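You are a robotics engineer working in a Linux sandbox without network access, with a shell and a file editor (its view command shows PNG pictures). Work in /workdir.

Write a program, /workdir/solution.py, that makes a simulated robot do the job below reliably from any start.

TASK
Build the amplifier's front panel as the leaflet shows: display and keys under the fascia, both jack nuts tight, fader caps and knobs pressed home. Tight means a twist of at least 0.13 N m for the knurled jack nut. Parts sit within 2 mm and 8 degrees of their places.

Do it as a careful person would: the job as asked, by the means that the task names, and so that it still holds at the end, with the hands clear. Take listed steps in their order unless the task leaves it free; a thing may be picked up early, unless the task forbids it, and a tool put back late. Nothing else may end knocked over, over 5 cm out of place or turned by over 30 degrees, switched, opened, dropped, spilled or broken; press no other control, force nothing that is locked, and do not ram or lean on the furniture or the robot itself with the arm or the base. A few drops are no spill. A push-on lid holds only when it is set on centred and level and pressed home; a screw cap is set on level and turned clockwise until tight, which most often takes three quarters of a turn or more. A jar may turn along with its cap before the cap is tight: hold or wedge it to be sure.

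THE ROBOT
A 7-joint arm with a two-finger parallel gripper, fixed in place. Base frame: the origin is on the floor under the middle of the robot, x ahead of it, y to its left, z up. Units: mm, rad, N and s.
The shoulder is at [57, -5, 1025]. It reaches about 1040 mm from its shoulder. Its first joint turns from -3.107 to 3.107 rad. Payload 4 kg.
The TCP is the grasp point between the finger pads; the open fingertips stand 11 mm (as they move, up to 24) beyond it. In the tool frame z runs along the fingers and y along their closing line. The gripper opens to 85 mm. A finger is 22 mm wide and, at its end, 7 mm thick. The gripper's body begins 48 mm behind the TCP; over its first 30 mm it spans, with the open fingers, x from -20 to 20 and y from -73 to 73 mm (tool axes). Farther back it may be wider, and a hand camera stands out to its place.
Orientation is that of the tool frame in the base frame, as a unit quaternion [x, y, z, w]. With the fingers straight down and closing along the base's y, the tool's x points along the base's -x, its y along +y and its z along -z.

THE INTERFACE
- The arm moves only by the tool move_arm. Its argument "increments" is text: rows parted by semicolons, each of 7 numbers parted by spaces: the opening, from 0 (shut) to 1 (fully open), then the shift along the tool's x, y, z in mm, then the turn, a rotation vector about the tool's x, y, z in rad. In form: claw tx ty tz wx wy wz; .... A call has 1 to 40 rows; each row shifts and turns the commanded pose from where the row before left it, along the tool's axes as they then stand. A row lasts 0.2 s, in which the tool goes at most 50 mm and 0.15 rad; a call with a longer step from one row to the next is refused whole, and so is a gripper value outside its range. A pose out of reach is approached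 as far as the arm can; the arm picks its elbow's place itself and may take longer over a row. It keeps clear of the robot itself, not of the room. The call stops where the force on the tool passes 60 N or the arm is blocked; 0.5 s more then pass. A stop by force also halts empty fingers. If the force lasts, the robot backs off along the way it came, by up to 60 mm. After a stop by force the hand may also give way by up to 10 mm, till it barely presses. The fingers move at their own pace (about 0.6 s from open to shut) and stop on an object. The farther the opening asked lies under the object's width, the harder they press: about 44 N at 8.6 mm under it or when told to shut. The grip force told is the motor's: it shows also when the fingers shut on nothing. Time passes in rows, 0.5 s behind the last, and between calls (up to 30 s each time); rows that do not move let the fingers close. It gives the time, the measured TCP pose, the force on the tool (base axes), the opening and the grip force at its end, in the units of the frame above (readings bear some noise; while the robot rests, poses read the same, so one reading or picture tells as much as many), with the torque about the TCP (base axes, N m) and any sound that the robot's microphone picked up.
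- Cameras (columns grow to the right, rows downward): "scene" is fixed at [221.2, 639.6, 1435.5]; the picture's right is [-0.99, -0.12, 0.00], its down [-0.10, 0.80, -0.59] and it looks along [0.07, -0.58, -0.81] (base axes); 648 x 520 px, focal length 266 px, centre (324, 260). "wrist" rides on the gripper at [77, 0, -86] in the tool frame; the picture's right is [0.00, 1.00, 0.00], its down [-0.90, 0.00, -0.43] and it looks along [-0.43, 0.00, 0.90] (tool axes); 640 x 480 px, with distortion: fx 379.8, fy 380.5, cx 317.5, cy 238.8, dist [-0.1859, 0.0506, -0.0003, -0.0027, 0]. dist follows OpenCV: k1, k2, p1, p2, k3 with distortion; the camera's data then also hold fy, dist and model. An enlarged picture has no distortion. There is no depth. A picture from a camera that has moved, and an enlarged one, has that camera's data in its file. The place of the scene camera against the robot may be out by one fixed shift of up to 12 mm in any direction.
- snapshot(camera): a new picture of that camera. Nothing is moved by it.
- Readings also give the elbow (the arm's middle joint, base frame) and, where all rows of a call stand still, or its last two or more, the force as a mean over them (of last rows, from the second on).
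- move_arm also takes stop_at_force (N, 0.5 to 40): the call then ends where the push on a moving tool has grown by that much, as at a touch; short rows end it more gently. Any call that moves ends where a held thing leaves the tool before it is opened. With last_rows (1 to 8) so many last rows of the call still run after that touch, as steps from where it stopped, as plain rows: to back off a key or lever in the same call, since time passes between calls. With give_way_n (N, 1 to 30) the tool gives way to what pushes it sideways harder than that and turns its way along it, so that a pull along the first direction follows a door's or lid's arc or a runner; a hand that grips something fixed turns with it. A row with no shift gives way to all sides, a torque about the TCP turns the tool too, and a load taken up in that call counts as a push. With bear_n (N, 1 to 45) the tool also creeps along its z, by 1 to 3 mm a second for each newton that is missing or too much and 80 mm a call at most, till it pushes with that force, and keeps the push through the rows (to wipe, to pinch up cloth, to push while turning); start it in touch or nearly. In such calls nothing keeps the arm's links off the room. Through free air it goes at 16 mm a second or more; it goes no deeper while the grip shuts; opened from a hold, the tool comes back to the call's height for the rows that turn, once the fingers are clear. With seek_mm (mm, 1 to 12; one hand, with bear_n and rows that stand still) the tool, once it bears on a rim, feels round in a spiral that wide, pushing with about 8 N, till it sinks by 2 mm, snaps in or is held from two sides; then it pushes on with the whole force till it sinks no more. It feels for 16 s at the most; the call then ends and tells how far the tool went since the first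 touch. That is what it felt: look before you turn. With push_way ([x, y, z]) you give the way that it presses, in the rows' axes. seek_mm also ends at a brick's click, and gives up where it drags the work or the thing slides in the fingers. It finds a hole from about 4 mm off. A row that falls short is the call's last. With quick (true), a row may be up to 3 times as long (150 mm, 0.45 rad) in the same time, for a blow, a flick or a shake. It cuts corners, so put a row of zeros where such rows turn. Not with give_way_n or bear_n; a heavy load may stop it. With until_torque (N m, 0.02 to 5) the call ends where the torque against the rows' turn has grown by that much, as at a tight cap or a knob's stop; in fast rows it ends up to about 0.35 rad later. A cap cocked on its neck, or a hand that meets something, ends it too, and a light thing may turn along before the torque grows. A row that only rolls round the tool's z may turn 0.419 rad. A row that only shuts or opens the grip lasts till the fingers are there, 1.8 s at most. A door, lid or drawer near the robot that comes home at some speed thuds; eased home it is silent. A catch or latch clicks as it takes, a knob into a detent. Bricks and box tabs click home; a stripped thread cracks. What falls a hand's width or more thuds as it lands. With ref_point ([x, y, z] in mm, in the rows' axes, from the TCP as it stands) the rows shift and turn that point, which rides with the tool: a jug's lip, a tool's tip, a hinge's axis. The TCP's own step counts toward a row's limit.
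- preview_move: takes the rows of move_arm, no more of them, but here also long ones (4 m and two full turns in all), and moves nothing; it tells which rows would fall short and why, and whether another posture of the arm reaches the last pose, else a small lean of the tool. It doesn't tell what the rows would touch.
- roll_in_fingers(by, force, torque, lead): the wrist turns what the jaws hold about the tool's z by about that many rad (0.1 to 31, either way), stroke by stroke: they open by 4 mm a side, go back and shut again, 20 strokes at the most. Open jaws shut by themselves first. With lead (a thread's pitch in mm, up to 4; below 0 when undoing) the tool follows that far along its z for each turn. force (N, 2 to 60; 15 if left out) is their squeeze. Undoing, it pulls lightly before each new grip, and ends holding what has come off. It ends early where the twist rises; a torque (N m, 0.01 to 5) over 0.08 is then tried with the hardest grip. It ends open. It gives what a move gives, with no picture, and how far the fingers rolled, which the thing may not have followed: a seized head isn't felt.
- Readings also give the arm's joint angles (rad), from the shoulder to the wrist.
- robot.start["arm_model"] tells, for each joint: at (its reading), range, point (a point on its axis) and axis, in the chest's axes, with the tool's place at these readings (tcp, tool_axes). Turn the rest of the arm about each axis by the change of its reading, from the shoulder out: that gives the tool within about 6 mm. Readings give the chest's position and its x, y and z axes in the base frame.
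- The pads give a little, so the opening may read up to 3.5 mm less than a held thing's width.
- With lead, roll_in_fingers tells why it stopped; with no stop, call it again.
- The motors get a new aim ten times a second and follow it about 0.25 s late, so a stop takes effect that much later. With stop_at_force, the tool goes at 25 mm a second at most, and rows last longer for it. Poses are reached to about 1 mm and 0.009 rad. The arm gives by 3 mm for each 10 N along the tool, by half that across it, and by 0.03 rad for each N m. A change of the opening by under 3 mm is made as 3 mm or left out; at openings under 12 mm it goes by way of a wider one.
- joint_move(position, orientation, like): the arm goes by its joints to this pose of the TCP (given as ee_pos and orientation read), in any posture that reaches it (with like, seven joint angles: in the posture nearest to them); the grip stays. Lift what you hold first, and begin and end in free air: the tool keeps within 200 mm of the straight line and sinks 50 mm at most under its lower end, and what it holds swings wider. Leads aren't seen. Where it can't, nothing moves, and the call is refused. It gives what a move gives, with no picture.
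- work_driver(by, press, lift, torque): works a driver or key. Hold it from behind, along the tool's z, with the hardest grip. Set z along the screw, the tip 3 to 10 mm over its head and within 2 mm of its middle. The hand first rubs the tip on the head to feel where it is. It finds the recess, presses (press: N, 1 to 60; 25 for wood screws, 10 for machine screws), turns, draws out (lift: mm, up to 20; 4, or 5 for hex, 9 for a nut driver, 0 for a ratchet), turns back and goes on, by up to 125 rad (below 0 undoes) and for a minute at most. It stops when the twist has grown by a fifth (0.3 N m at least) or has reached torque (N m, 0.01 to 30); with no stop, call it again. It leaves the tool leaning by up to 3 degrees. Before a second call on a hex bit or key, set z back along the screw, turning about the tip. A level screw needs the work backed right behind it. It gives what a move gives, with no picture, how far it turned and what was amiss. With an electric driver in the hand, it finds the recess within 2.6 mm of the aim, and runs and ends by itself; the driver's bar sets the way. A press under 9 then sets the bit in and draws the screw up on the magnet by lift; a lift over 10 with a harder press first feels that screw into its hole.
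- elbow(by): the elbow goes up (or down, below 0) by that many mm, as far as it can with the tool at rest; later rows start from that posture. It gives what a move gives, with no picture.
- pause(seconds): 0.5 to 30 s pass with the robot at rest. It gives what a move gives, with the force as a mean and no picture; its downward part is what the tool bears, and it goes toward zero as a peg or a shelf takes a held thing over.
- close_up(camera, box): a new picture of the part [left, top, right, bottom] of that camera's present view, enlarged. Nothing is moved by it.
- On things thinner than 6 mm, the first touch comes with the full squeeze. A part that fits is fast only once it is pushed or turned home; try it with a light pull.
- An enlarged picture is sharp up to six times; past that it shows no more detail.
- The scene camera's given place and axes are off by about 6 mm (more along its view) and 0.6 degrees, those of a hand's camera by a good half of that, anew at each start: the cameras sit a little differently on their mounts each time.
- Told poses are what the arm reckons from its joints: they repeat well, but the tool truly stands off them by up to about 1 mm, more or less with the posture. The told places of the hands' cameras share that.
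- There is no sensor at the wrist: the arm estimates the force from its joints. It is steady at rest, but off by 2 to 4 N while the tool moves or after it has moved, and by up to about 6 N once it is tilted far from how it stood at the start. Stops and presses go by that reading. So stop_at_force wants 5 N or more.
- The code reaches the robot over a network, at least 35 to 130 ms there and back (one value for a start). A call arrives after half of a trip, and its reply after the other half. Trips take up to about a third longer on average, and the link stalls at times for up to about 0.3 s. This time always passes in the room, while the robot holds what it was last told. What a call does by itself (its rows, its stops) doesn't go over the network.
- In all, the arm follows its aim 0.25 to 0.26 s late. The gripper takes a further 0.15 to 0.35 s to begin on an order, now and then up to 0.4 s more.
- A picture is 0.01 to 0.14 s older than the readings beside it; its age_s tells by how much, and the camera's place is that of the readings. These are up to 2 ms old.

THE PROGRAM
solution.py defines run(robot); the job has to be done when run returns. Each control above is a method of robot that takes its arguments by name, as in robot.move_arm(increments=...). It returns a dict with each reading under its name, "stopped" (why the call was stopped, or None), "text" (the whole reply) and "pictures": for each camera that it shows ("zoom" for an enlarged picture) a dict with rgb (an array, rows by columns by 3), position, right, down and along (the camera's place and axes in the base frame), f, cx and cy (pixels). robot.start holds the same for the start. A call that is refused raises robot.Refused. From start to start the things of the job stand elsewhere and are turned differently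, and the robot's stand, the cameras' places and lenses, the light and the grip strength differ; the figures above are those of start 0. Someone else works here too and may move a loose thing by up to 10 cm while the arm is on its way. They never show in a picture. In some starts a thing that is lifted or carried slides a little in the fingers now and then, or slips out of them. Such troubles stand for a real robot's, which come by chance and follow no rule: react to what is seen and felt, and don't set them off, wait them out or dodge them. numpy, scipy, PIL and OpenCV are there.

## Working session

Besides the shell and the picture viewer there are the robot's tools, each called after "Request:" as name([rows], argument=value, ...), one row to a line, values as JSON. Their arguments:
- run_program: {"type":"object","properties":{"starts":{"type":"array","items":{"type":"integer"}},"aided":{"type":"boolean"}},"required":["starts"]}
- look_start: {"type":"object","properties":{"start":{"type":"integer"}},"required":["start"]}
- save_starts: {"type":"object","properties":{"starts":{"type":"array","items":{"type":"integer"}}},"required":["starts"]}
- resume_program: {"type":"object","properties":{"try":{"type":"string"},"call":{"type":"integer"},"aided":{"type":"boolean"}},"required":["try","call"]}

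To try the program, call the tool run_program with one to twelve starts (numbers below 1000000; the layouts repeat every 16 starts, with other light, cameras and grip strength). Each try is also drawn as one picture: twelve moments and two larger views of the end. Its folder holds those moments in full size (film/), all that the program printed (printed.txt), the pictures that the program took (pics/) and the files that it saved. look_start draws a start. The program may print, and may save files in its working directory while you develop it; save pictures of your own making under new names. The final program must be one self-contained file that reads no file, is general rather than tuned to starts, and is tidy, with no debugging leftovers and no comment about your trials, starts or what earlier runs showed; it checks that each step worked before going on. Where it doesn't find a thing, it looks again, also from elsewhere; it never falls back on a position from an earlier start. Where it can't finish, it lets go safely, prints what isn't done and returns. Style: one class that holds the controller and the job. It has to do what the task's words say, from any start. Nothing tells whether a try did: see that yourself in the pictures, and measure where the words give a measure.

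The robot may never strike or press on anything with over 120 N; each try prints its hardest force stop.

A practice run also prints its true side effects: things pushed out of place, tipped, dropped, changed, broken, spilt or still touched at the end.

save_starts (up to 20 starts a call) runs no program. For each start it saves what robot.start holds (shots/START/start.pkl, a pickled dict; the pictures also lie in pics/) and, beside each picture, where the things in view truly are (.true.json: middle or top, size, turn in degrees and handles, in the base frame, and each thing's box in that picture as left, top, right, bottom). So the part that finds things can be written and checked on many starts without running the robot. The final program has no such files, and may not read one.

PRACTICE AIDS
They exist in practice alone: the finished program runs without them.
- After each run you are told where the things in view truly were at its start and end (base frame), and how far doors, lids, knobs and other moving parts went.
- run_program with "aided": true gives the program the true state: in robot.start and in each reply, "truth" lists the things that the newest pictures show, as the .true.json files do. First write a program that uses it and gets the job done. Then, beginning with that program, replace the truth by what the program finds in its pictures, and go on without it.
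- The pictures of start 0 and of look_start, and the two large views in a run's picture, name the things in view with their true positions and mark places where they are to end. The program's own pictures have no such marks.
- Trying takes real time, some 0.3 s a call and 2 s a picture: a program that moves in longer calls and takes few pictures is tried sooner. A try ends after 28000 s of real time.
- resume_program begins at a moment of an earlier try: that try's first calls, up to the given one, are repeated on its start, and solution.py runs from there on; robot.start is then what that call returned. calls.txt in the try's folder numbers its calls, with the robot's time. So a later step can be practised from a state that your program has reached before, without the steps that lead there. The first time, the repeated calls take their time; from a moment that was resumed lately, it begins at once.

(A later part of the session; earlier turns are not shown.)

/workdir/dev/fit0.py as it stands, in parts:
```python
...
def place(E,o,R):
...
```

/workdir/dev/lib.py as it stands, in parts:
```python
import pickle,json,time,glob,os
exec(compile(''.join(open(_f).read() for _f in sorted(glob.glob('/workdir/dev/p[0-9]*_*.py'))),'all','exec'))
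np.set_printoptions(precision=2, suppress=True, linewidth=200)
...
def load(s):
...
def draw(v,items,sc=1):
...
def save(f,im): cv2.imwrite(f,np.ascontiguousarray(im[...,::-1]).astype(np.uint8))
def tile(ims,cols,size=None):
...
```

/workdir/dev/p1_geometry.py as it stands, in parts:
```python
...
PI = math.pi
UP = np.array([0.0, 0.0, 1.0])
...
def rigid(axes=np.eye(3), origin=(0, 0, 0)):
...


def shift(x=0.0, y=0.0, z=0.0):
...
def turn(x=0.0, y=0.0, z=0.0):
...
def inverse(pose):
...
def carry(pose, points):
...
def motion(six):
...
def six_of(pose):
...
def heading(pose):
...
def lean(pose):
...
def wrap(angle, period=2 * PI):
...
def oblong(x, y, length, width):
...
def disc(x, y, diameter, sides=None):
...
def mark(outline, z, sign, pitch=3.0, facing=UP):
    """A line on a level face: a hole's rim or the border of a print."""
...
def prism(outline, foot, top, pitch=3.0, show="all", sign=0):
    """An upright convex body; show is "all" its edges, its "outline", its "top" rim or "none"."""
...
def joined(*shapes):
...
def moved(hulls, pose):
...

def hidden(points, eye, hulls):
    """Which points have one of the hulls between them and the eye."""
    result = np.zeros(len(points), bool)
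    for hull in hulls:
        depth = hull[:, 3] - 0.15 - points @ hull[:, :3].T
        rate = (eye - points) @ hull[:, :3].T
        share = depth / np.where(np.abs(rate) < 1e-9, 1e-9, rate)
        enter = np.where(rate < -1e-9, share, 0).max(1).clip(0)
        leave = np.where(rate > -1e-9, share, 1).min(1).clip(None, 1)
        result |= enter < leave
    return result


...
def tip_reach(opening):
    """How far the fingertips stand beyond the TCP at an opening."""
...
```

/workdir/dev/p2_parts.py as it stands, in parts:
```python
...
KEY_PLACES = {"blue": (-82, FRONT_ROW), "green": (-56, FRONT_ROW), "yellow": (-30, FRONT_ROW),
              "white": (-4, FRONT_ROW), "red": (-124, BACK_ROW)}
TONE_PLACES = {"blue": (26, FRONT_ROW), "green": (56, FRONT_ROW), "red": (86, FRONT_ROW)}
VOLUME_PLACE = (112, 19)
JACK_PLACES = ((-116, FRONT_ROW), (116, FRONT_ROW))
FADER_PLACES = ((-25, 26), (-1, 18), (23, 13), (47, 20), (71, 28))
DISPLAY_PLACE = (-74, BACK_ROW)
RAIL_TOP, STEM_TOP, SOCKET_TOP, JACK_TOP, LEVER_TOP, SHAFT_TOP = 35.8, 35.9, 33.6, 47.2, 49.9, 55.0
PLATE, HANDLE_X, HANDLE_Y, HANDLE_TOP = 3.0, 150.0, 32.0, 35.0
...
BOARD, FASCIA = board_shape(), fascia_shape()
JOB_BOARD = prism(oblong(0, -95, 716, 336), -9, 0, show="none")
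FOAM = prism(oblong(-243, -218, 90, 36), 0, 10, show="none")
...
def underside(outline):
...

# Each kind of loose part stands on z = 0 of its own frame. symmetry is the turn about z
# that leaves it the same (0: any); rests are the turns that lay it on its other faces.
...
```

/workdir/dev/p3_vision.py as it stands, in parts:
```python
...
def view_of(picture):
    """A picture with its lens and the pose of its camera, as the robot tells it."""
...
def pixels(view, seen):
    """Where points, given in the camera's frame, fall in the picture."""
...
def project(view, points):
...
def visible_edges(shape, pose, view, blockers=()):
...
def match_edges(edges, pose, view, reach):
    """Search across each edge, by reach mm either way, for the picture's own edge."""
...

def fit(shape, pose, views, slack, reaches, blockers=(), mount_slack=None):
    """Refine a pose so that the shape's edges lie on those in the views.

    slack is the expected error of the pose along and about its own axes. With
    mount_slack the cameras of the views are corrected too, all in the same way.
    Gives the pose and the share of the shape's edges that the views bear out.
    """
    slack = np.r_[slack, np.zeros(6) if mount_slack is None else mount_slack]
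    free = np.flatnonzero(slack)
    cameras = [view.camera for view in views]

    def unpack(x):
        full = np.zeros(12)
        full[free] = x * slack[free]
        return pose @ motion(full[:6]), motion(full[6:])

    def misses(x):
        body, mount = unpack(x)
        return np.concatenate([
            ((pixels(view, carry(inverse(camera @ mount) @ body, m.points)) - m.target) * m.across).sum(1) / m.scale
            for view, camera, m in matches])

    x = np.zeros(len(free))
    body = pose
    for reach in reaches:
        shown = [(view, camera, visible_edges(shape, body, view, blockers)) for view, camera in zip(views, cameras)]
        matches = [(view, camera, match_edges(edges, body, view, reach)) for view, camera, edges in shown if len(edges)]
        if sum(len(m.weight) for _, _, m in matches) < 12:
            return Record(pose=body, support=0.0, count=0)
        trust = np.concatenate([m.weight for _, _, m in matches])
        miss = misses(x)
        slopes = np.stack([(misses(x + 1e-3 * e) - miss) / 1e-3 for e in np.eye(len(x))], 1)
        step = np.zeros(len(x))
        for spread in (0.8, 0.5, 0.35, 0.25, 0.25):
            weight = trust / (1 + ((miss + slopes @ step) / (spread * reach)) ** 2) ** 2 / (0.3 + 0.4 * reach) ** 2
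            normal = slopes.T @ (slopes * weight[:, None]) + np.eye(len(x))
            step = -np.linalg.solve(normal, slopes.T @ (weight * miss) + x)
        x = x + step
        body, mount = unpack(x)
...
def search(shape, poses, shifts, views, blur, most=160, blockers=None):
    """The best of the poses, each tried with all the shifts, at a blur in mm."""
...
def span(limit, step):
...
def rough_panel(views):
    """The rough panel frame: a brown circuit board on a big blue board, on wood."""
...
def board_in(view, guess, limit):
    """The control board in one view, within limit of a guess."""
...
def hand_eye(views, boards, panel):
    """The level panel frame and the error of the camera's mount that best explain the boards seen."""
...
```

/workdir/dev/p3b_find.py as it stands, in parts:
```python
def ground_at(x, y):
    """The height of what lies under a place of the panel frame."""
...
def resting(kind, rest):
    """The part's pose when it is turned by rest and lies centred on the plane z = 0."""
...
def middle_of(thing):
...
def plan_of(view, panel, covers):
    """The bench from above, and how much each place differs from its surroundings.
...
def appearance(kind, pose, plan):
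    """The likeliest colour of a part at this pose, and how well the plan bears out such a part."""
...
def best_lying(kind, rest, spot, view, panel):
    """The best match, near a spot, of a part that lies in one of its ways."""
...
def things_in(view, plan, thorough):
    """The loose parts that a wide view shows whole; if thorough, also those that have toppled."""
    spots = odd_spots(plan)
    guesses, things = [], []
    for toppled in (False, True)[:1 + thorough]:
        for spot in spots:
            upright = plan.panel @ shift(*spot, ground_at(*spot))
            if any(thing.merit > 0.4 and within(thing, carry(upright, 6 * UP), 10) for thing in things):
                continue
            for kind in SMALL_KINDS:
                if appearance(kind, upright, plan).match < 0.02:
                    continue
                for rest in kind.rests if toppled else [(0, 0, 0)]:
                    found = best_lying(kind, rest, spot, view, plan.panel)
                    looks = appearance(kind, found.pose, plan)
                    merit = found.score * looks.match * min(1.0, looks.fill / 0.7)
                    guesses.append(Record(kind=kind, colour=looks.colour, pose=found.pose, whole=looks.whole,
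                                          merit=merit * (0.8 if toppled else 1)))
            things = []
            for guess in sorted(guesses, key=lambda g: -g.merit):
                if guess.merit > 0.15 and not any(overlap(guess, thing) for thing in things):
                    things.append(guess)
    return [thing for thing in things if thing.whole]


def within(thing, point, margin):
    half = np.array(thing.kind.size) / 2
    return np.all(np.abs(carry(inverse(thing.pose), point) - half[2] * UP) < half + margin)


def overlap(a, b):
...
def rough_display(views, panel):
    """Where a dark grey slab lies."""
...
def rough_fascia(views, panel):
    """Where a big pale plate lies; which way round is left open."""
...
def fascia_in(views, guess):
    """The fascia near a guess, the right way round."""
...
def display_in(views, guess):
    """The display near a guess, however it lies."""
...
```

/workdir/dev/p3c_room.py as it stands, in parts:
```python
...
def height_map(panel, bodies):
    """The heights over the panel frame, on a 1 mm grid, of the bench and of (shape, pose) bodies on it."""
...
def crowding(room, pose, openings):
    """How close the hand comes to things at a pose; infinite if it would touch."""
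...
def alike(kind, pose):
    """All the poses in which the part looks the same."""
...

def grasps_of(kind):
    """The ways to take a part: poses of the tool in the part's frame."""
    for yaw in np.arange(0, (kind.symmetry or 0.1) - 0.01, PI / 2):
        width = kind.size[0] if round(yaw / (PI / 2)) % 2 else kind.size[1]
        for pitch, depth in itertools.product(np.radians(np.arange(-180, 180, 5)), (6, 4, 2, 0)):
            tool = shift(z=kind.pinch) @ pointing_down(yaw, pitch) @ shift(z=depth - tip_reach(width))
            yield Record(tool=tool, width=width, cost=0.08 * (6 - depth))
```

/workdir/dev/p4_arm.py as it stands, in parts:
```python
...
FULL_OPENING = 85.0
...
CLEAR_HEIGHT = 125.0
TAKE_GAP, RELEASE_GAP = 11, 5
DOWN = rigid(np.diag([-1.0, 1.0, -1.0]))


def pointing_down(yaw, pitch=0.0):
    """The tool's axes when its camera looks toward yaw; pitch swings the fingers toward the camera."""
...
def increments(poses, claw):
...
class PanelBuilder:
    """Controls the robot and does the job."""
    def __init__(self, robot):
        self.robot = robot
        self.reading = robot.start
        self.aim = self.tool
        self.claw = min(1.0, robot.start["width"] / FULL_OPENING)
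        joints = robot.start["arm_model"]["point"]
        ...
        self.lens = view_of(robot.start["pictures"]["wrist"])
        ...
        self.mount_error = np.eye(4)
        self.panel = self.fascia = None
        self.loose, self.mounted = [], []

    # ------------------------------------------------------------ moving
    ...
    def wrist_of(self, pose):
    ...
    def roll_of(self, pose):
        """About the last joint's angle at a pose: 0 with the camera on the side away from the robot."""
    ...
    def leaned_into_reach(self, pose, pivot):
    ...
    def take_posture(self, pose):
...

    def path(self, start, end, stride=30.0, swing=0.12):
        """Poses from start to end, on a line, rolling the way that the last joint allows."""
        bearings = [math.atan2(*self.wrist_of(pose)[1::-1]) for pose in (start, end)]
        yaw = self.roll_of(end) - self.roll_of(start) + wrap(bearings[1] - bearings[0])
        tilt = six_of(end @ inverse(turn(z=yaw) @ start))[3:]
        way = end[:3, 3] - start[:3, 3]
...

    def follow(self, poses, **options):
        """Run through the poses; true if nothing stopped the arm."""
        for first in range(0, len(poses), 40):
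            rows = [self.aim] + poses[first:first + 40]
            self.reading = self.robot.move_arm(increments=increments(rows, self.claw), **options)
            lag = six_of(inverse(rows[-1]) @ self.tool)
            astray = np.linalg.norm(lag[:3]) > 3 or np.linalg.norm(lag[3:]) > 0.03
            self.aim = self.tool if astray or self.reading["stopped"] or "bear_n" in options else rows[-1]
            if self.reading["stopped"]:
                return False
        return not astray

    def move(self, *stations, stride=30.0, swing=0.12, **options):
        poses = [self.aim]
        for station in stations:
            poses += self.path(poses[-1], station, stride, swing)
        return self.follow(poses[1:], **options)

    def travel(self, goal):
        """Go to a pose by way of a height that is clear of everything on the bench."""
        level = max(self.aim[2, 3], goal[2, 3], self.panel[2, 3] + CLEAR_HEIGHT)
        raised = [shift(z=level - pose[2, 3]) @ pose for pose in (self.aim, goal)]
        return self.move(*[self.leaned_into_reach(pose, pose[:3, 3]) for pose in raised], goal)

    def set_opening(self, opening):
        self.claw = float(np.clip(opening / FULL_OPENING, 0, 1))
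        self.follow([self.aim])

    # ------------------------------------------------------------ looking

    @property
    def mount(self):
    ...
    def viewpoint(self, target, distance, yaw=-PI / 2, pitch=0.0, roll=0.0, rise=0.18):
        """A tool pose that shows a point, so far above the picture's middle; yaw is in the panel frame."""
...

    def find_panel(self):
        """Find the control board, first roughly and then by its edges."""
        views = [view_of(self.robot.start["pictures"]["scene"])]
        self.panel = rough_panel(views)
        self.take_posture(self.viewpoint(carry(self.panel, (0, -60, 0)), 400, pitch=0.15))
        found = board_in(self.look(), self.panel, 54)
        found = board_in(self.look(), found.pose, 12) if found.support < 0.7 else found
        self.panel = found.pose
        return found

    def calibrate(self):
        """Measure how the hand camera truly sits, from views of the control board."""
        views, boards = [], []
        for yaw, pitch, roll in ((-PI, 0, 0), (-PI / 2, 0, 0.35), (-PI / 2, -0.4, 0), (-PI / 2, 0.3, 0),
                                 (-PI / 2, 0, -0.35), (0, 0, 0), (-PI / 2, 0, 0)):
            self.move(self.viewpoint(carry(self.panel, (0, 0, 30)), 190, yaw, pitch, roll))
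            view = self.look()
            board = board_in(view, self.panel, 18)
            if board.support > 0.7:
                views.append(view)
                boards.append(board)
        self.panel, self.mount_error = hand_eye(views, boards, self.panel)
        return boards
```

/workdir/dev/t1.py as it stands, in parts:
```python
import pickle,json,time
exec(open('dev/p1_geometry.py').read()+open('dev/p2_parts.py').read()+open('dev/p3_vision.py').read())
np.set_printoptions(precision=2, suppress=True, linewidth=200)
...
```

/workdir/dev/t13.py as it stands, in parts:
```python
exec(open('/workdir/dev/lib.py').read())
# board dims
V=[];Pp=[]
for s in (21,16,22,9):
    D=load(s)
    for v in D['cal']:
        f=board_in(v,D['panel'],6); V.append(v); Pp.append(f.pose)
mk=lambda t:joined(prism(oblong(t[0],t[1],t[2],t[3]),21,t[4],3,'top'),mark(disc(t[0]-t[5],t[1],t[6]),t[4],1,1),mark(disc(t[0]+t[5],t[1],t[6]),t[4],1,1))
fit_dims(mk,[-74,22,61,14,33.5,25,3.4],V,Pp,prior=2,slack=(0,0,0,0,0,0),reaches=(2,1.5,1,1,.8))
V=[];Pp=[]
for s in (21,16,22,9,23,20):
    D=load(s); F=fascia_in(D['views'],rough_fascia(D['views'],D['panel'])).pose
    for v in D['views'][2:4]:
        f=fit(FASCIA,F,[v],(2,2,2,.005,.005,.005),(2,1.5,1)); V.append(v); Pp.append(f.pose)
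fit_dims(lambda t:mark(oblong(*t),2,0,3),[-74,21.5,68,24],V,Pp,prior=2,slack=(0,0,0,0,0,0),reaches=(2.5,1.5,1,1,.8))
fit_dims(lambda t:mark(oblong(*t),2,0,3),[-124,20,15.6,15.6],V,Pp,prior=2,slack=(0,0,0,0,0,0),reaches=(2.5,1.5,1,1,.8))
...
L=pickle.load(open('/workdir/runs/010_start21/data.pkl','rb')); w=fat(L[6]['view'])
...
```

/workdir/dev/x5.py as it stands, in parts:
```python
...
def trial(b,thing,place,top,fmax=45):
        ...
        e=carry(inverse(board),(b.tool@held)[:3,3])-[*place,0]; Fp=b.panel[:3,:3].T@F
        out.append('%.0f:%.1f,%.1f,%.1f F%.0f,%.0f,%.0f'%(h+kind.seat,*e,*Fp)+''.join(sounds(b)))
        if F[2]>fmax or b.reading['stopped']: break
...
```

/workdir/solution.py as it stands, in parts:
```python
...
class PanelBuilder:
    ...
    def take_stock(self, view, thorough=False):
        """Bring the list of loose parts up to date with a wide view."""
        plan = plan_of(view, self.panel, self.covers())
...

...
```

```bash
cd /workdir && head -c 9000 runs/013_start21/printed.txt; timeout 100 python dev/show.py 013
```

```text
   there [-0.28 -0.03  0.5 ] yaw -1.568 [-0.45  2.16  1.4 ] -0.11 27.6
   back [0.14 0.02 0.  ] yaw -0.769 [-0.22  1.33  0.1 ] -0.08 27.6
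   shut [0.14 0.02 0.  ] yaw -0.769 [-0.04  1.06  0.4 ] -0.09 17.6 mean force: [0.82, 0.8, 0.27]
    0.60:0.00 0.40:-0.03 0.20:0.03 0.00:0.00 -0.19:0.01 -0.40:0.05 -0.60:-0.03 -0.80:0.05
   end [ 0.06  0.08 -0.4 ] yaw -2.371 [-0.5   1.94  4.3 ] -0.04 17.6
   open [ 0.08 -0.06 -1.5 ] yaw -2.371 [0.31 1.03 0.8 ] -0.13 23.6 mean force: [1.06, 0.73, 1.49]
   back [ 0.02 -0.14 -1.2 ] yaw -0.773 [-0.95  2.81  0.7 ] -0.12 23.6
   shut [ 0.06  0.08 -0.8 ] yaw -0.774 [-1.01  2.73  0.9 ] -0.14 17.6 mean force: [1.47, 2.49, 0.83]
    0.60:0.00 0.40:0.01 0.20:0.04 0.00:-0.01 -0.20:-0.05 -0.40:-0.04 -0.60:0.02 -0.79:-0.10
   end [ 0.06  0.08 -1.1 ] yaw -2.366 [-2.03  0.35  2.7 ] -0.24 17.6
   open [ 0.16 -0.13 -2.4 ] yaw -2.366 [-0.45  0.88  1.4 ] -0.22 23.6 mean force: [-0.26, 1.25, 1.99]
   back [ 0.03 -0.28 -2.4 ] yaw -0.769 [0.16 3.72 0.3 ] -0.06 23.6
   shut [ 0.14  0.02 -2.  ] yaw -0.769 [0.79 3.86 0.1 ] -0.07 17.6 mean force: [3.02, 1.78, 0.5]
    0.60:-0.10 0.40:0.08 0.20:-0.04 0.00:-0.07 -0.20:-0.07 -0.40:-0.01 -0.60:0.01 -0.80:0.00
   end [ 0.   0.  -2.3] yaw -2.369 [-0.93  1.39  4.8 ] -0.07 17.6
   open [ 0.02 -0.14 -3.4 ] yaw -2.369 [-1.46  1.69  2.4 ] -0.08 23.6 mean force: [0.52, 1.9, 3.45]
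   back [ 0.22 -0.05 -3.2 ] yaw -0.767 [-0.86  1.33  1.5 ] -0.07 23.6
   shut [ 0.22 -0.05 -3.  ] yaw -0.767 [-1.34  1.21  2.3 ] -0.03 17.6 mean force: [0.2, 1.59, 1.91]
    0.60:-0.15 0.40:-0.10 0.20:-0.11 0.00:-0.10 -0.20:-0.01 -0.40:-0.05 -0.60:-0.12 -0.80:-0.04
   end [-0.06 -0.08 -3.2 ] yaw -2.367 [-1.62  2.45  4.4 ] -0.07 17.6
   open [-0.27 -0.17 -4.4 ] yaw -2.367 [-0.82  2.33  1.8 ] -0.13 23.6 mean force: [1.13, 2.52, 2.96]
   back [ 0.09 -0.2  -3.7 ] yaw -0.769 [ 0.82  2.29 -1.4 ] -0.11 23.6
   shut [ 0.05  0.22 -3.7 ] yaw -0.769 [ 1.16  4.96 -0.8 ] -0.13 17.6 mean force: [3.0, 1.49, -0.88]
    0.60:0.13 0.41:0.06 0.20:-0.04 0.00:-0.07 -0.20:0.10 -0.40:-0.14 -0.60:0.00 -0.80:0.01
   end [ 0.19  0.23 -4.  ] yaw -2.369 [-0.72  1.34  5.5 ] -0.12 17.6
   open [ 0.16 -0.13 -5.3 ] yaw -2.371 [0.19 0.87 2.4 ] -0.2 23.6 mean force: [0.73, 0.84, 3.44]
   back [ 0.73 -0.2  -5.3 ] yaw -0.773 [-0.59  0.86  1.1 ] -0.06 23.6
   shut [-0.19  0.41 -4.8 ] yaw -0.773 [-1.84  3.78  0.9 ] -0.1 18.0 mean force: [1.36, 2.56, 0.95]
    0.60:-0.03 0.40:-0.12 0.20:-0.08 0.00:0.12 -0.20:0.11 -0.40:0.13 -0.60:0.04 -0.79:0.05
   end [ 0.39  0.33 -5.2 ] yaw -2.366 [1.34 4.06 3.3 ] -0.05 17.6
   open [-0.42 -0.69 -5.2 ] yaw -2.367 [-1.89  1.64  6.  ] -0.11 23.6 mean force: [1.4, 2.27, 5.06]
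   back [-0.53  0.3  -5.3 ] yaw -0.763 [-2.48  1.86  5.1 ] -0.12 24.0
   shut [-0.12  0.48 -4.9 ] yaw -0.763 [-0.31  1.53  5.9 ] -0.14 18.0 mean force: [0.8, 1.49, 5.69]
    0.61:-0.01 0.41:0.09 0.21:0.06 0.01:0.04 -0.19:0.07 -0.39:0.09 -0.59:0.24 -0.63:0.19 -0.67:0.20 -0.71:0.18 -0.75:0.20 -0.79:0.13
   end [ 0.16  0.52 -5.  ] yaw -2.363 [-0.35  3.23  5.4 ] -0.01 18.0
   open [ 0.16  0.52 -5.1 ] yaw -2.363 [-0.81  2.83  1.9 ] -0.07 23.6 mean force: [2.23, 2.5, 1.89]
   back [-0.8   0.13 -5.3 ] yaw -0.767 [-1.82  3.64  4.9 ] -0.14 23.6
   shut [ 0.2   0.09 -5.  ] yaw -0.771 [-1.4   1.77  3.4 ] -0.13 18.0 mean force: [0.77, 3.07, 3.65]
    0.61:0.03 0.41:0.01 0.21:0.00 0.01:0.13 -0.19:0.28 -0.23:0.27 -0.27:0.26 -0.31:0.34 -0.35:0.28 -0.39:0.22 -0.43:0.24 -0.47:0.30 -0.51:0.35 -0.55:0.26 -0.59:0.23 -0.63:0.26 -0.67:0.31 -0.71:0.33 -0.74:0.44 -0.79:0.34
   end [ 1.03  0.97 -5.1 ] yaw -2.364 [0.66 3.7  4.7 ] 0.21 18.0
   open [ 0.97  0.89 -5.1 ] yaw -2.364 [-1.07  2.02  1.1 ] -0.09 23.6 mean force: [1.16, 2.28, 1.24]
   back [ 0.06 -0.56 -5.2 ] yaw -0.763 [-1.03  0.95  0.5 ] -0.06 23.6
   shut [ 0.37 -0.17 -4.9 ] yaw -0.764 [-0.09  2.12  1.4 ] 0.09 18.0 mean force: [0.94, 1.41, 0.98]
    0.61:0.06 0.41:0.05 0.21:-0.02 0.02:0.05 -0.19:-0.04 -0.39:0.00 -0.59:-0.03 -0.79:0.00
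   end [ 0.55  0.2  -5.1 ] yaw -2.364 [0.24 3.65 5.  ] 0.09 17.6
   open [ 1.15 -1.44 -5.1 ] yaw -2.367 [-0.68  1.7   5.9 ] -0.12 23.6 mean force: [1.6, 1.83, 5.31]
   back [-0.2  -0.09 -5.2 ] yaw -0.766 [0.39 2.25 1.3 ] -0.15 23.6
   shut [ 0.  0. -5.] yaw -0.766 [0.82 1.65 1.  ] 0.08 17.6 mean force: [1.84, 0.85, 0.84]
    0.61:0.00 0.41:-0.12 0.21:-0.08 0.02:0.16 -0.02:0.09 -0.07:0.10 -0.11:0.06 -0.15:-0.04 -0.19:0.08 -0.23:-0.05 -0.27:-0.05 -0.31:-0.05 -0.35:-0.04 -0.39:0.06 -0.43:0.07 -0.47:0.07 -0.51:0.00 -0.54:0.02 -0.59:-0.01 -0.63:0.04 -0.67:0.10 -0.71:0.03 -0.75:0.16 -0.78:0.13
   end [ 0.05  0.22 -4.9 ] yaw -2.353 [-0.12  1.76  4.5 ] 0.21 17.6
   open [ 0.06  0.08 -5.1 ] yaw -2.369 [-0.5  1.3  5.1] -0.02 20.4 mean force: [0.78, 1.15, 4.6]
[{'name': 'fascia plate', 'centre': [630.0, 214.0, 802.0], 'size': [320.0, 88.0, 35.0], 'yaw': -51.0, 'tilt': 0, 'foot_top_z': [785.0, 820.0]}, {'name': 'display module', 'centre': [600.0, 286.0, 783.0], 'size': [66.0, 22.0, 17.0], 'yaw': -51.0, 'tilt': 0, 'foot_top_z': [774.0, 791.0]}, {'name': 'key cap', 'centre': [569.0, 325.0, 787.0], 'size': [17.0, 17.0, 18.0], 'yaw': 129.0, 'tilt': 0, 'foot_top_z': [778.0, 796.0]}, {'name': 'key cap', 'centre': [561.0, 264.0, 787.0], 'size': [17.0, 17.0, 18.0], 'yaw': -141.0, 'tilt': 0, 'foot_top_z': [778.0, 796.0]}, {'name': 'key cap', 'centre': [578.0, 244.0, 788.0], 'size': [17.0, 17.0, 18.0], 'yaw': -51.0, 'tilt': 0, 'foot_top_z': [779.0, 797.0]}, {'name': 'key cap', 'centre': [594.0, 224.0, 787.0], 'size': [17.0, 17.0, 18.0], 'yaw': -141.0, 'tilt': 0, 'foot_top_z': [778.0, 796.0]}, {'name': 'key cap', 'centre': [611.0, 204.0, 787.0], 'size': [17.0, 17.0, 18.0], 'yaw': -141.0, 'tilt': 0, 'foot_top_z': [778.0, 796.0]}, {'name': 'knurled jack nut', 'centre': [540.0, 291.0, 792.0], 'size':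 [18.0, 18.0, 9.0], 'yaw': -152.0, 'tilt': 0, 'foot_top_z': [788.0, 797.0]}, {'name': 'knurled jack nut', 'centre': [380.0, 334.0, 753.0], 'size': [18.0, 18.0, 9.0], 'yaw': 22.0, 'tilt': 0, 'foot_top_z': [749.0, 758.0]}, {'name': 'fader cap', 'centre': [386.0, 156.0, 756.0], 'size': [12.0, 16.0, 14.0], 'yaw': -55.0, 'tilt': 0, 'foot_top_z': [749.0, 763.0]}, {'name': 'fader cap', 'centre': [421.0, 114.0, 756.0], 'size': [12.0, 16.0, 14.0], 'yaw': -51.0, 'tilt': 0, 'foot_top_z': [749.0, 763.0]}, {'name': 'fader cap', 'centre': [456.0, 71.0, 756.0], 'size': [12.0, 16.0, 14.0], 'yaw': -47.0, 'tilt': 0, 'foot_top_z': [749.0, 763.0]}, {'name': 'fader cap', 'centre': [491.0, 29.0, 756.0], 'size': [12.0, 16.0, 14.0], 'yaw': -55.0, 'tilt': 0, 'foot_top_z': [749.0, 763.0]}, {'name': 'fader cap', 'centre': [519.0, 6.0, 756.0], 'size': [12.0, 16.0, 14.0], 'yaw': 154.0, 'tilt': 0, 'foot_top_z': [749.0, 763.0]}, {'name': 'tone knob', 'centre': [730.0, 6.0, 758.0], 'size': [18.0, 18.0, 19.0], 'yaw': -51.0, 'tilt': 0, 'foot_top_z': [749.0, 768.0]}, {'name': 'tone knob', 'centre': [756.0, -57.0, 758.0], 'size': [18.0, 18.0, 19.0], 'yaw': -51.0, 'tilt': 0, 'foot_top_z': [749.0, 768.0]}]
[('bra', 'jac', 0.68), ('bla', 'fad', 0.7), ('bla', 'fad', 0.69), ('bla', 'fad', 0.68), ('blu', 'ton', 0.17), ('red', 'ton', 0.68), ('bla', 'fad', 0.6), ('bla', 'fad', 0.56), ('sil', 'vol', 0.82), ('gre', 'ton', 0.55), ('blu', 'ton', 0.4)]
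fader cap sup 0.89 cost 0.31 w 12 lean 0.0 roll 0.27
 servo [-0.13 -0.18  0.2  -0.55  0.    2.12]
 w 12.0 inhand 0.73 [ 0.28 -0.3  -0.09  2.63  0.97  0.29]
 board 0.94 142 [-0.19 -0.53  0.52 -0.07 -0.12 -1.58]
   53:-0.4,-0.3,53.0 F0,0,0 | 51:-0.3,-0.4,50.4 F-2,0,-1 | 49:-0.1,0.0,48.6 F-2,-0,-1 | 47:0.0,0.2,48.3 F-3,3,-0 | 45:-0.0,0.4,45.0 F-2,5,-1 | 43:0.0,0.5,44.0 F-2,4,-0 | 41:0.1,0.5,41.8 F-1,4,1 | 39:0.1,0.5,41.3 F-1,4,4 | 37:0.1,0.5,41.3 F-2,3,7 | 35:0.1,0.2,41.3 F-2,2,9 | 33:0.2,0.3,41.3 F-2,1,12 | 31:0.2,0.6,41.3 F-2,-1,14 | 27:0.2,0.8,41.2 F-2,-2,20 | 23:0.1,0.7,39.9 F-1,-5,26heard: snap | 19:0.2,0.7,39.9 F-1,-5,31 | 15:0.3,0.8,39.9 F-2,-7,37 | 11:0.3,0.9,39.7 F-2,-7,42 side [-2.6  -0.06  0.  ]
   relaxed [-1.4   4.97  2.5 ]
fader cap sup 0.89 cost 2.94 w 16 lean 0.52 roll -0.97
 servo [-0.68  0.4   0.28  0.53  1.77  3.32]
 w 15.9 inhand 0.53 [-0.42  0.22 -0.37 -4.16 -1.22  3.13]
 board 0.93 174 [ 0.39 -0.1   0.81 -0.55 -0.47 -0.53]
   53:-0.4,-0.6,52.4 F0,0,0 | 51:-0.5,-0.4,51.5 F1,1,-0 | 49:-0.5,-0.4,49.0 F2,1,-2 | 47:-0.6,-0.1,48.0 F2,1,-1 | 45:-0.8,0.5,45.6 F2,1,-2 | 43:-1.1,0.1,43.5 F1,-1,-1 | 41:-0.9,0.3,41.1 F0,-1,-2 | 39:-0.9,0.3,41.0 F0,0,1 | 37:-0.9,0.4,40.9 F1,-1,3 | 35:-0.9,0.5,40.9 F0,-1,5 | 33:-0.9,0.6,40.9 F-0,-2,8 | 31:-0.9,0.8,40.8 F-0,-3,11 | 29:-0.9,0.9,40.8 F1,-3,13 | 25:-0.9,0.9,40.7 F-0,-3,19 | 21:-0.8,0.7,39.7 F-1,-4,23heard: snap | 17:-0.9,0.7,39.7 F-1,-5,28 | 13:-0.7,0.8,38.8 F-0,-6,34 | 9:-0.7,0.9,38.6 F-1,-7,39 side [-3.35 -2.34  0.  ]
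   relaxed [ 1.27  0.78 -0.8 ]
tone knob sup 0.83 cost 0.2 w 18 lean 0.0 roll -0.06
 servo [ 0.65  0.87 -0.6  -0.15  1.99 -1.15]
 w 18.0 inhand 0.73 [ 0.12  0.22  0.05 -2.6   1.71 -0.  ]
 board 0.9 114 [ 0.46  0.87  0.83 -0.05 -0.36 -1.16]
   58:0.6,0.2,58.1 F0,0,0 | 56:0.5,0.3,56.1 F1,1,-1 | 54:0.8,0.1,54.2 F1,1,-0 | 52:-0.0,0.6,52.7 F-1,[(0, 'nut'), (1, 'fader cap'), (2, 'hover'), (3, 'fader cap'), (4, 'hover'), (5, 'tone knob'), (6, 'hover'), (7, 'volume knob'), (8, 'hover'), (9, 'end'), (10, 'end'), (11, 'end'), (12, 'end')]
```

```bash
cd /workdir && ls -la --time-style=full-iso runs/013_start21 | cut -c24-; ls runs/013_start21/pics | tail -5; cat runs/013_start21/pics/$(ls runs/013_start21/pics | grep json | tail -1) | head -c 900; echo; python - <<'E'
import json,glob
for s in range(16):
    T={}
    for f in glob.glob(f'/workdir/shots/{s}/pics/*.true.json'):
        for t in json.load(open(f))['things']:
            if t['name'] in('display module','fascia plate'): T[t['name']]=t
    print(s,[(t['centre'],t['yaw'],t['tilt'],t['foot_top_z']) for t in T.values()])
E
timeout 100 python dev/show.py 013 9 10 11 12 7 8; df -h /workdir | tail -1
```

```text
nt     4096 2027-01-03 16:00:59.434095598 +0000 .
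nt     4096 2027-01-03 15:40:41.966150273 +0000 ..
nt    11185 1970-01-01 00:00:00.000000000 +0000 calls.txt
nt 12012391 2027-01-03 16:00:37.782096571 +0000 data.pkl
nt     4096 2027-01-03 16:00:59.398095600 +0000 film
nt  1296574 1970-01-01 00:00:00.000000000 +0000 film.png
nt     4096 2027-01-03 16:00:37.745664148 +0000 pics
nt    10357 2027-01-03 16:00:25.206097136 +0000 printed.txt
nt    61772 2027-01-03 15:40:41.977181693 +0000 solution.py
586_zoom.png
588_zoom.json
588_zoom.png
590_zoom.json
590_zoom.png
{"position": [674.9, 147.2, 992.6], "right": [0.6285, -0.7778, 0.0014], "down": [-0.77, -0.6219, 0.1422], "along": [-0.1097, -0.0905, -0.9899], "f": 576.8, "cx": 323.8, "cy": 358.8, "age_s": 0.05}
0 [([499.0, 289.0, 766.0], -39.0, 0, [749.0, 784.0]), ([319.0, 229.0, 749.0], 131.0, 180, [740.0, 757.0])]
1 [([544.0, 237.0, 766.0], -40.0, 0, [749.0, 784.0]), ([291.0, 271.0, 752.0], 126.0, 44, [734.0, 770.0])]
2 [([312.0, 455.0, 766.0], 2.0, 0, [749.0, 784.0]), ([-50.0, 437.0, 753.0], 45.0, 11, [738.0, 768.0])]
3 [([607.0, 174.0, 766.0], -44.0, 0, [749.0, 784.0]), ([542.0, 551.0, 747.0], 103.0, 37, [734.0, 761.0])]
4 [([581.0, 187.0, 766.0], -47.0, 0, [749.0, 784.0]), ([370.0, 185.0, 747.0], -39.0, 37, [734.0, 761.0])]
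5 [([529.0, 132.0, 766.0], -51.0, 0, [749.0, 784.0]), ([383.0, 434.0, 758.0], 31.0, 0, [749.0, 766.0])]
6 [([318.0, 400.0, 766.0], -6.0, 0, [749.0, 784.0]), ([108.0, 304.0, 758.0], -156.0, 0, [749.0, 766.0])]
7 [([564.0, 163.0, 766.0], -42.0, 0, [749.0, 784.0]), ([358.0, 157.0, 753.0], -70.0, 15, [736.0, 769.0])]
8 [([441.0, -183.0, 766.0], -85.0, 0, [749.0, 784.0]), ([277.0, -6.0, 753.0], -42.0, 11, [738.0, 768.0])]
9 [([622.0, 138.0, 766.0], -47.0, 0, [749.0, 784.0]), ([403.0, 172.0, 753.0], 29.0, 22, [735.0, 770.0])]
10 [([373.0, -329.0, 766.0], -96.0, 0, [749.0, 784.0]), ([376.0, -7.0, 758.0], 99.0, 0, [749.0, 766.0])]
11 [([560.0, 258.0, 766.0], -41.0, 0, [749.0, 784.0]), ([419.0, 392.0, 758.0], 56.0, 0, [749.0, 766.0])]
12 [([382.0, -299.0, 766.0], 82.0, 0, [749.0, 784.0]), ([245.0, -17.0, 752.0], 145.0, 25, [735.0, 770.0])]
13 [([540.0, 156.0, 766.0], -49.0, 0, [749.0, 784.0]), ([263.0, 257.0, 752.0], -120.0, 24, [735.0, 770.0])]
14 [([574.0, 240.0, 766.0], -45.0, 0, [749.0, 784.0]), ([305.0, 324.0, 754.0], 67.0, 13, [737.0, 770.0])]
15 [([414.0, -176.0, 766.0], -86.0, 0, [749.0, 784.0]), ([442.0, 177.0, 753.0], -110.0, 15, [737.0, 769.0])]
/dev/vda        252G  2.0G   80G   3% /
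```

View /tmp/a.png

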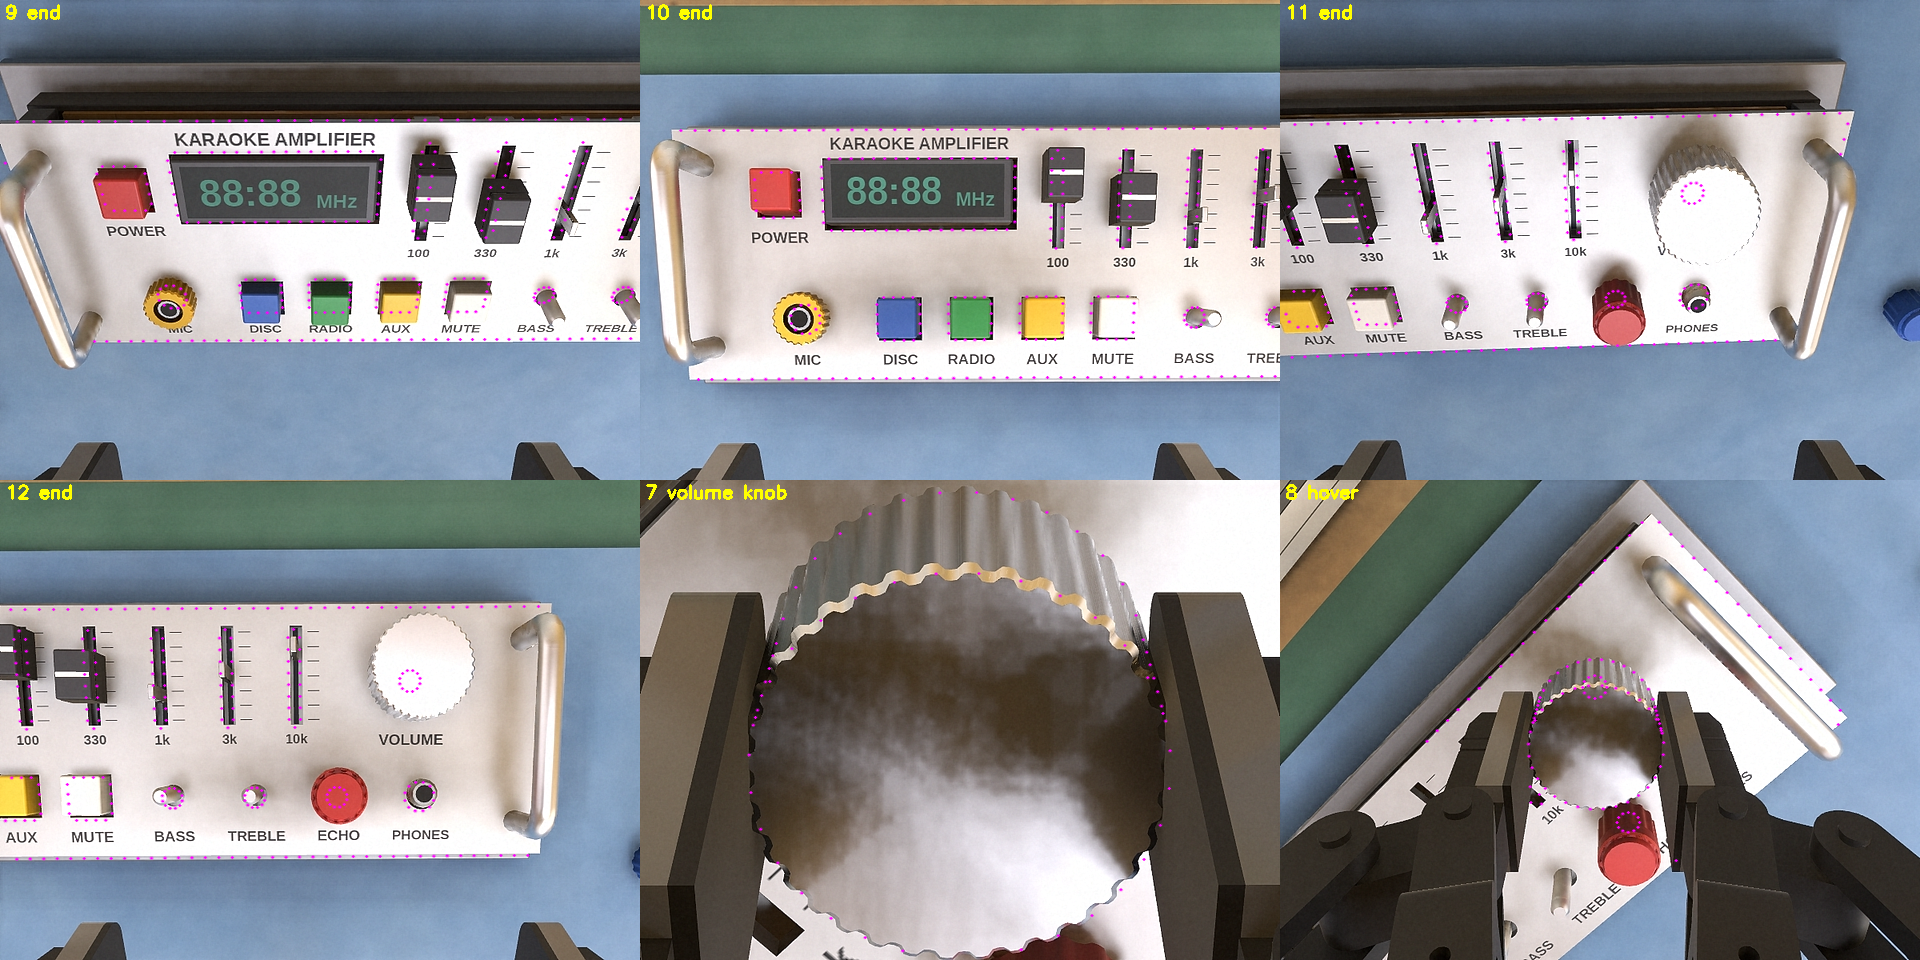

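```bash
cd /workdir && python - <<'E'
import re
def sub(f,a,b):
    s=open(f).read(); assert a in s,(f,a); open(f,'w').write(s.replace(a,b))
f='dev/p3_vision.py'
sub(f,'def fit(shape, pose, views, slack, reaches, blockers=(), mount_slack=None):','def fit(shape, pose, views, slack, reaches, blockers=(), frame=None):')
sub(f,'''    slack is the expected error of the pose along and about its own axes. With
    mount_slack the cameras of the views are corrected too, all in the same way.
    Gives the pose and the share of the shape's edges that the views bear out.
    """
    slack = np.r_[slack, np.zeros(6) if mount_slack is None else mount_slack]
    free = np.flatnonzero(slack)
    cameras = [view.camera for view in views]

    def unpack(x):
        full = np.zeros(12)
        full[free] = x * slack[free]
        return pose @ motion(full[:6]), motion(full[6:])

    def misses(x):
        body, mount = unpack(x)
        return np.concatenate([
            ((pixels(view, carry(inverse(camera @ mount) @ body, m.points)) - m.target) * m.across).sum(1) / m.scale
            for view, camera, m in matches])

    x = np.zeros(len(free))
    body = pose
    for reach in reaches:
        shown = [(view, camera, visible_edges(shape, body, view, blockers)) for view, camera in zip(views, cameras)]
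        matches = [(view, camera, match_edges(edges, body, view, reach)) for view, camera, edges in shown if len(edges)]
        if sum(len(m.weight) for _, _, m in matches) < 12:
            return Record(pose=body, support=0.0, count=0)
        trust = np.concatenate([m.weight for _, _, m in matches])
''','''    slack is the expected error of the pose along and about the axes of the frame (its own, if none).
    Gives the pose and the share of the shape's edges that the views bear out.
    """
    frame = pose if frame is None else frame

    def unpack(x):
        return frame @ motion(x * slack) @ inverse(frame) @ pose

    def misses(x):
        return np.concatenate([((project(view, carry(unpack(x), m.points)) - m.target) * m.across).sum(1) / m.scale
                               for view, m in matches])

    x = np.zeros(6)
    body = pose
    for reach in reaches:
        shown = [(view, visible_edges(shape, body, view, blockers)) for view in views]
        matches = [(view, match_edges(edges, body, view, reach)) for view, edges in shown if len(edges)]
        if sum(len(m.weight) for _, m in matches) < 12:
            return Record(pose=body, support=0.0, count=0)
        trust = np.concatenate([m.weight for _, m in matches])
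''')
sub(f,'''        body, mount = unpack(x)
        for view, camera in zip(views, cameras):
            view.camera = camera @ mount
''','''        body = unpack(x)
''')
f='dev/p1_geometry.py'
sub(f,'''def hidden(points''','''def placed(shape, pose):
    """The shape, moved to a pose."""
    edges = shape.edges.copy()
    edges[:, :12] = (edges[:, :12].reshape(-1, 3) @ pose[:3, :3].T).reshape(-1, 12)
    edges[:, :3] += pose[:3, 3]
    return Record(edges=edges, hulls=moved(shape.hulls, pose), corners=[carry(pose, c) for c in shape.corners])


def hidden(points''')
f='dev/p2_parts.py'
s=open(f).read()
s=s[:s.index('# Each kind of loose part')]+'''# Each kind of loose part stands on z = 0 of its own frame. pinch is the height at which it is held;
# symmetry is the turn about z that leaves it the same (0: any); rests are the turns that lay it on
# its other faces. In the panel frame, it meets what takes it at the height peg and is home at seat.
UPRIGHT, ON_SIDE, ON_END, ON_HEAD = (0, 0, 0), (PI / 2, 0, 0), (0, PI / 2, 0), (PI, 0, 0)
KEY = Record(
    name="key cap", size=(14, 14, 18), pinch=13, symmetry=PI / 2, rests=[(1.66, 0, 0), ON_HEAD],
    peg=STEM_TOP, seat=28.8, colours=list(KEY_PLACES),
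    shape=joined(prism(oblong(0, 0, 17.1, 17.1), 0, 1.2, 2, "outline"),
                 prism(oblong(0, 0, 13.85, 13.85), 1.2, 17.6, 2), underside(oblong(0, 0, 5, 5))))
NUT = Record(
    name="jack nut", size=(18, 18, 9), pinch=8.5, symmetry=0, rests=[ON_SIDE],
    peg=JACK_TOP, seat=RAIL_TOP + PLATE, colours=["brass"],
    shape=joined(prism(disc(0, 0, 17.4), 0, 9.2), mark(disc(0, 0, 10.65, 24), 9.2, 1),
                 underside(disc(0, 0, 10.65, 24))))
FADER = Record(
    name="fader cap", size=(12, 16, 14), pinch=10, symmetry=PI, rests=[ON_SIDE, ON_END, ON_HEAD],
    peg=LEVER_TOP, seat=39.9, colours=["black"],
    shape=joined(prism(oblong(0, 0, 12, 16), 0, 13.65, 2), mark(oblong(0, 0, 11, 1.55), 14.27, -1, 1.5)))
TONE = Record(
    name="tone knob", size=(18, 18, 19), pinch=12, symmetry=0, rests=[ON_SIDE, ON_HEAD],
    peg=SHAFT_TOP, seat=40.0, colours=list(TONE_PLACES),
    shape=joined(prism(disc(0, 0, 18.2), 0, 16.2), prism(disc(0, 0, 15), 16.2, 19, show="top"),
                 underside(disc(0, 0, 7))))
VOLUME = Record(
    name="volume knob", size=(32, 32, 20), pinch=13, symmetry=0, rests=[ON_SIDE, ON_HEAD],
    peg=SHAFT_TOP, seat=40.0, colours=["silver"],
    shape=joined(prism(disc(0, 0, 31.6), 0, 20), underside(disc(0, 0, 7))))
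DISPLAY_BODY = prism(oblong(0, 0, 65.7, 21.6), 9, 16.7)
DISPLAY = Record(
    name="display", size=(66, 22, 17), pinch=15, symmetry=2 * PI, rests=[ON_SIDE, (-PI / 2, 0, 0)],
    peg=SOCKET_TOP, seat=24.9, colours=["black"],
    shape=joined(DISPLAY_BODY, mark(oblong(0, 0, 60.1, 18), 17, 1),
                 *[prism(disc(x, 0, 2), 0, 9, show="outline") for x in (-25, 25)]))
SMALL_KINDS = (KEY, NUT, FADER, TONE, VOLUME)
'''
s=s.replace('''JOB_BOARD =''','''FASCIA_SEAT = shift(z=RAIL_TOP)
COVERED_BOARD = joined(BOARD, placed(FASCIA, FASCIA_SEAT), prism(oblong(0, 0, 320, 88), 8, RAIL_TOP + PLATE, show="none"))
JOB_BOARD =''',1)
open(f,'w').write(s)

f='dev/p3b_find.py'
sub(f,"for rest in kind.rests if toppled else [(0, 0, 0)]:","for rest in kind.rests if toppled else [UPRIGHT]:")
sub(f,'''def within(thing''','''def refit(thing, view, slack=2.0):
    """The part's pose on the bench, measured again in a close view."""
    return fit(thing.kind.shape, thing.pose, [view], (slack, slack, 0.2, 0.01, 0.01, 0.05 * slack), (2, 1.5, 1, 0.7),
               frame=shift(*middle_of(thing)))


def identify(guess, view, plan):
    """The part that a close view shows where a guess lies, if any."""
    spot = carry(inverse(plan.panel), middle_of(guess))[:2]
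    best = Record(merit=0.0)
    for toppled in (False, True):
        for kind in SMALL_KINDS:
            if appearance(kind, plan.panel @ shift(*spot, ground_at(*spot)), plan).match < 0.02:
                continue
            for rest in kind.rests if toppled else [UPRIGHT]:
                found = refit(Record(kind=kind, pose=best_lying(kind, rest, spot, view, plan.panel).pose), view)
                looks = appearance(kind, found.pose, plan)
                merit = found.support * min(1.0, looks.match / 0.6) * (0.92 if toppled else 1)
                note("    id", kind.name, looks.colour, rest, "%.2f %.2f" % (found.support, looks.match))  #D
                if merit > best.merit:
                    best = Record(kind=kind, colour=looks.colour, pose=found.pose, merit=merit)
        if best.merit > 0.8:
            break
    return best if best.merit > 0.5 else None


def held_in(view, kind, held):
    """A part's pose in the hand: where it was taken, or where it has slid to between the pads."""
    pose = view.tool @ held
    pinch = rigid(view.tool[:3, :3], carry(pose, kind.pinch * UP))
    swings = [pinch @ turn(y=angle) @ inverse(pinch) @ pose for angle in span(0.4, 0.05)]
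    slides = np.array(list(itertools.product(span(7, 0.7), [0], span(7, 0.7) + 3))) @ pinch[:3, :3].T
    slid = search(kind.shape, swings, slides, [view], 0.5, blockers=()).pose
    still = fit(kind.shape, pose, [view], (1, 0.7, 0.7, 0.02, 0.02, 0.02), (2, 1.5, 1, 0.7, 0.5), frame=pinch)
    slid = fit(kind.shape, slid, [view], (2, 0.7, 2, 0.02, 0.1, 0.02), (1.5, 1, 1, 0.7, 0.5), frame=pinch)
    note("  held", "%.2f" % still.support, six_of(inverse(pinch) @ still.pose @ inverse(pose) @ pinch) * S, "slid %.2f" % slid.support, six_of(inverse(pinch) @ slid.pose @ inverse(pose) @ pinch) * S)  #D
    found = slid if slid.support > still.support + 0.08 else still
    keep("held", view, kind=kind.name, pose=found.pose, prior=pose)  #D
    return inverse(view.tool) @ found.pose if found.support > 0.35 else None


def within(thing''')

f='dev/p3c_room.py'
s=open(f).read()
s=s[:s.index('def grasps_of')]+'''def grasps_of(kind):
    """The ways to take a part: poses of the tool in the part's frame."""
    for yaw in np.arange(0, (kind.symmetry or 0.1) - 0.01, PI / 2):
        width = kind.size[0] if round(yaw / (PI / 2)) % 2 else kind.size[1]
        for pitch, depth in itertools.product(np.radians(np.arange(-180, 180, 5)), (6, 4, 2, 0)):
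            tool = shift(z=kind.pinch) @ pointing_down(yaw, pitch) @ shift(z=depth - tip_reach(width))
            yield Record(tool=tool, width=width, cost=0.08 * (6 - depth) + 0.005 * width)


def fascia_grasps():
    """The ways to take the fascia: by a post and the bar of a handle."""
    for x, y, yaw, pitch in itertools.product((-HANDLE_X, HANDLE_X), (-26, 26), (-PI / 2, PI / 2), span(0.3, 0.05)):
        tool = shift(x, y, 9) @ pointing_down(yaw, pitch) @ shift(z=-tip_reach(8))
        yield Record(tool=tool, width=8, cost=0.2 * (y * yaw < 0))


def free_spots(room, count):
    """The places on the job board that lie farthest from everything else."""
    bare = (np.abs(room.grown[1]) < 0.5).astype(np.uint8)
    bare[-room.origin[1] - 70:] = 0
    clearance = cv2.distanceTransform(bare, cv2.DIST_L2, 5)
    spots = []
    while len(spots) < count and clearance.max() > 22:
        row, column = np.unravel_index(clearance.argmax(), clearance.shape)
        spots.append(room.origin + (column, row))
        cv2.circle(clearance, (int(column), int(row)), 60, 0, -1)
    return spots
'''
open(f,'w').write(s)

f='dev/p4_arm.py'
s=open(f).read()
a=s.index('    def follow('); b=s.index('    def travel(')
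s=s[:a]+'''    def follow(self, poses, **options):
        """Run the arm's aim through the poses; true if nothing stopped it."""
        for first in range(0, len(poses), 40):
            rows = [self.aim] + poses[first:first + 40]
            self.reading = self.robot.move_arm(increments=increments(rows, self.claw), **options)
            self.snapped |= "snap" in self.reading["text"]
            self.aim = self.tool if self.reading["stopped"] else rows[-1]
            if self.reading["stopped"]:
                return False
        return True

    def move(self, *stations, stride=30.0, swing=0.12, **options):
        """Move through free air, and take the arm's lag into the aim; true if the arm got there."""
        poses = [self.aim]
        for station in stations:
            poses += self.path(poses[-1], station, stride, swing)
        through = self.follow(poses[1:], **options)
        lag = six_of(inverse(self.aim) @ self.tool)
        astray = np.linalg.norm(lag[:3]) > 4 or np.linalg.norm(lag[3:]) > 0.04
        note("  astray", lag * S, self.reading["joint angles"]) if astray else None  #D
        self.aim = self.aim @ motion(lag * (1 if astray else 0.7))
        return through and not astray

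    def settle(self, pose, stride=10.0):
        """Move to a pose and correct what the arm misses it by."""
        for _ in range(4):
            self.move(pose, stride=stride)
            if np.linalg.norm((self.tool - pose)[:3, 3] * [1, 1, 0.4]) < 0.45:
                break

'''+s[b:]
s=s.replace('''    def travel(self, goal):
        """Go to a pose by way of a height that is clear of everything on the bench."""
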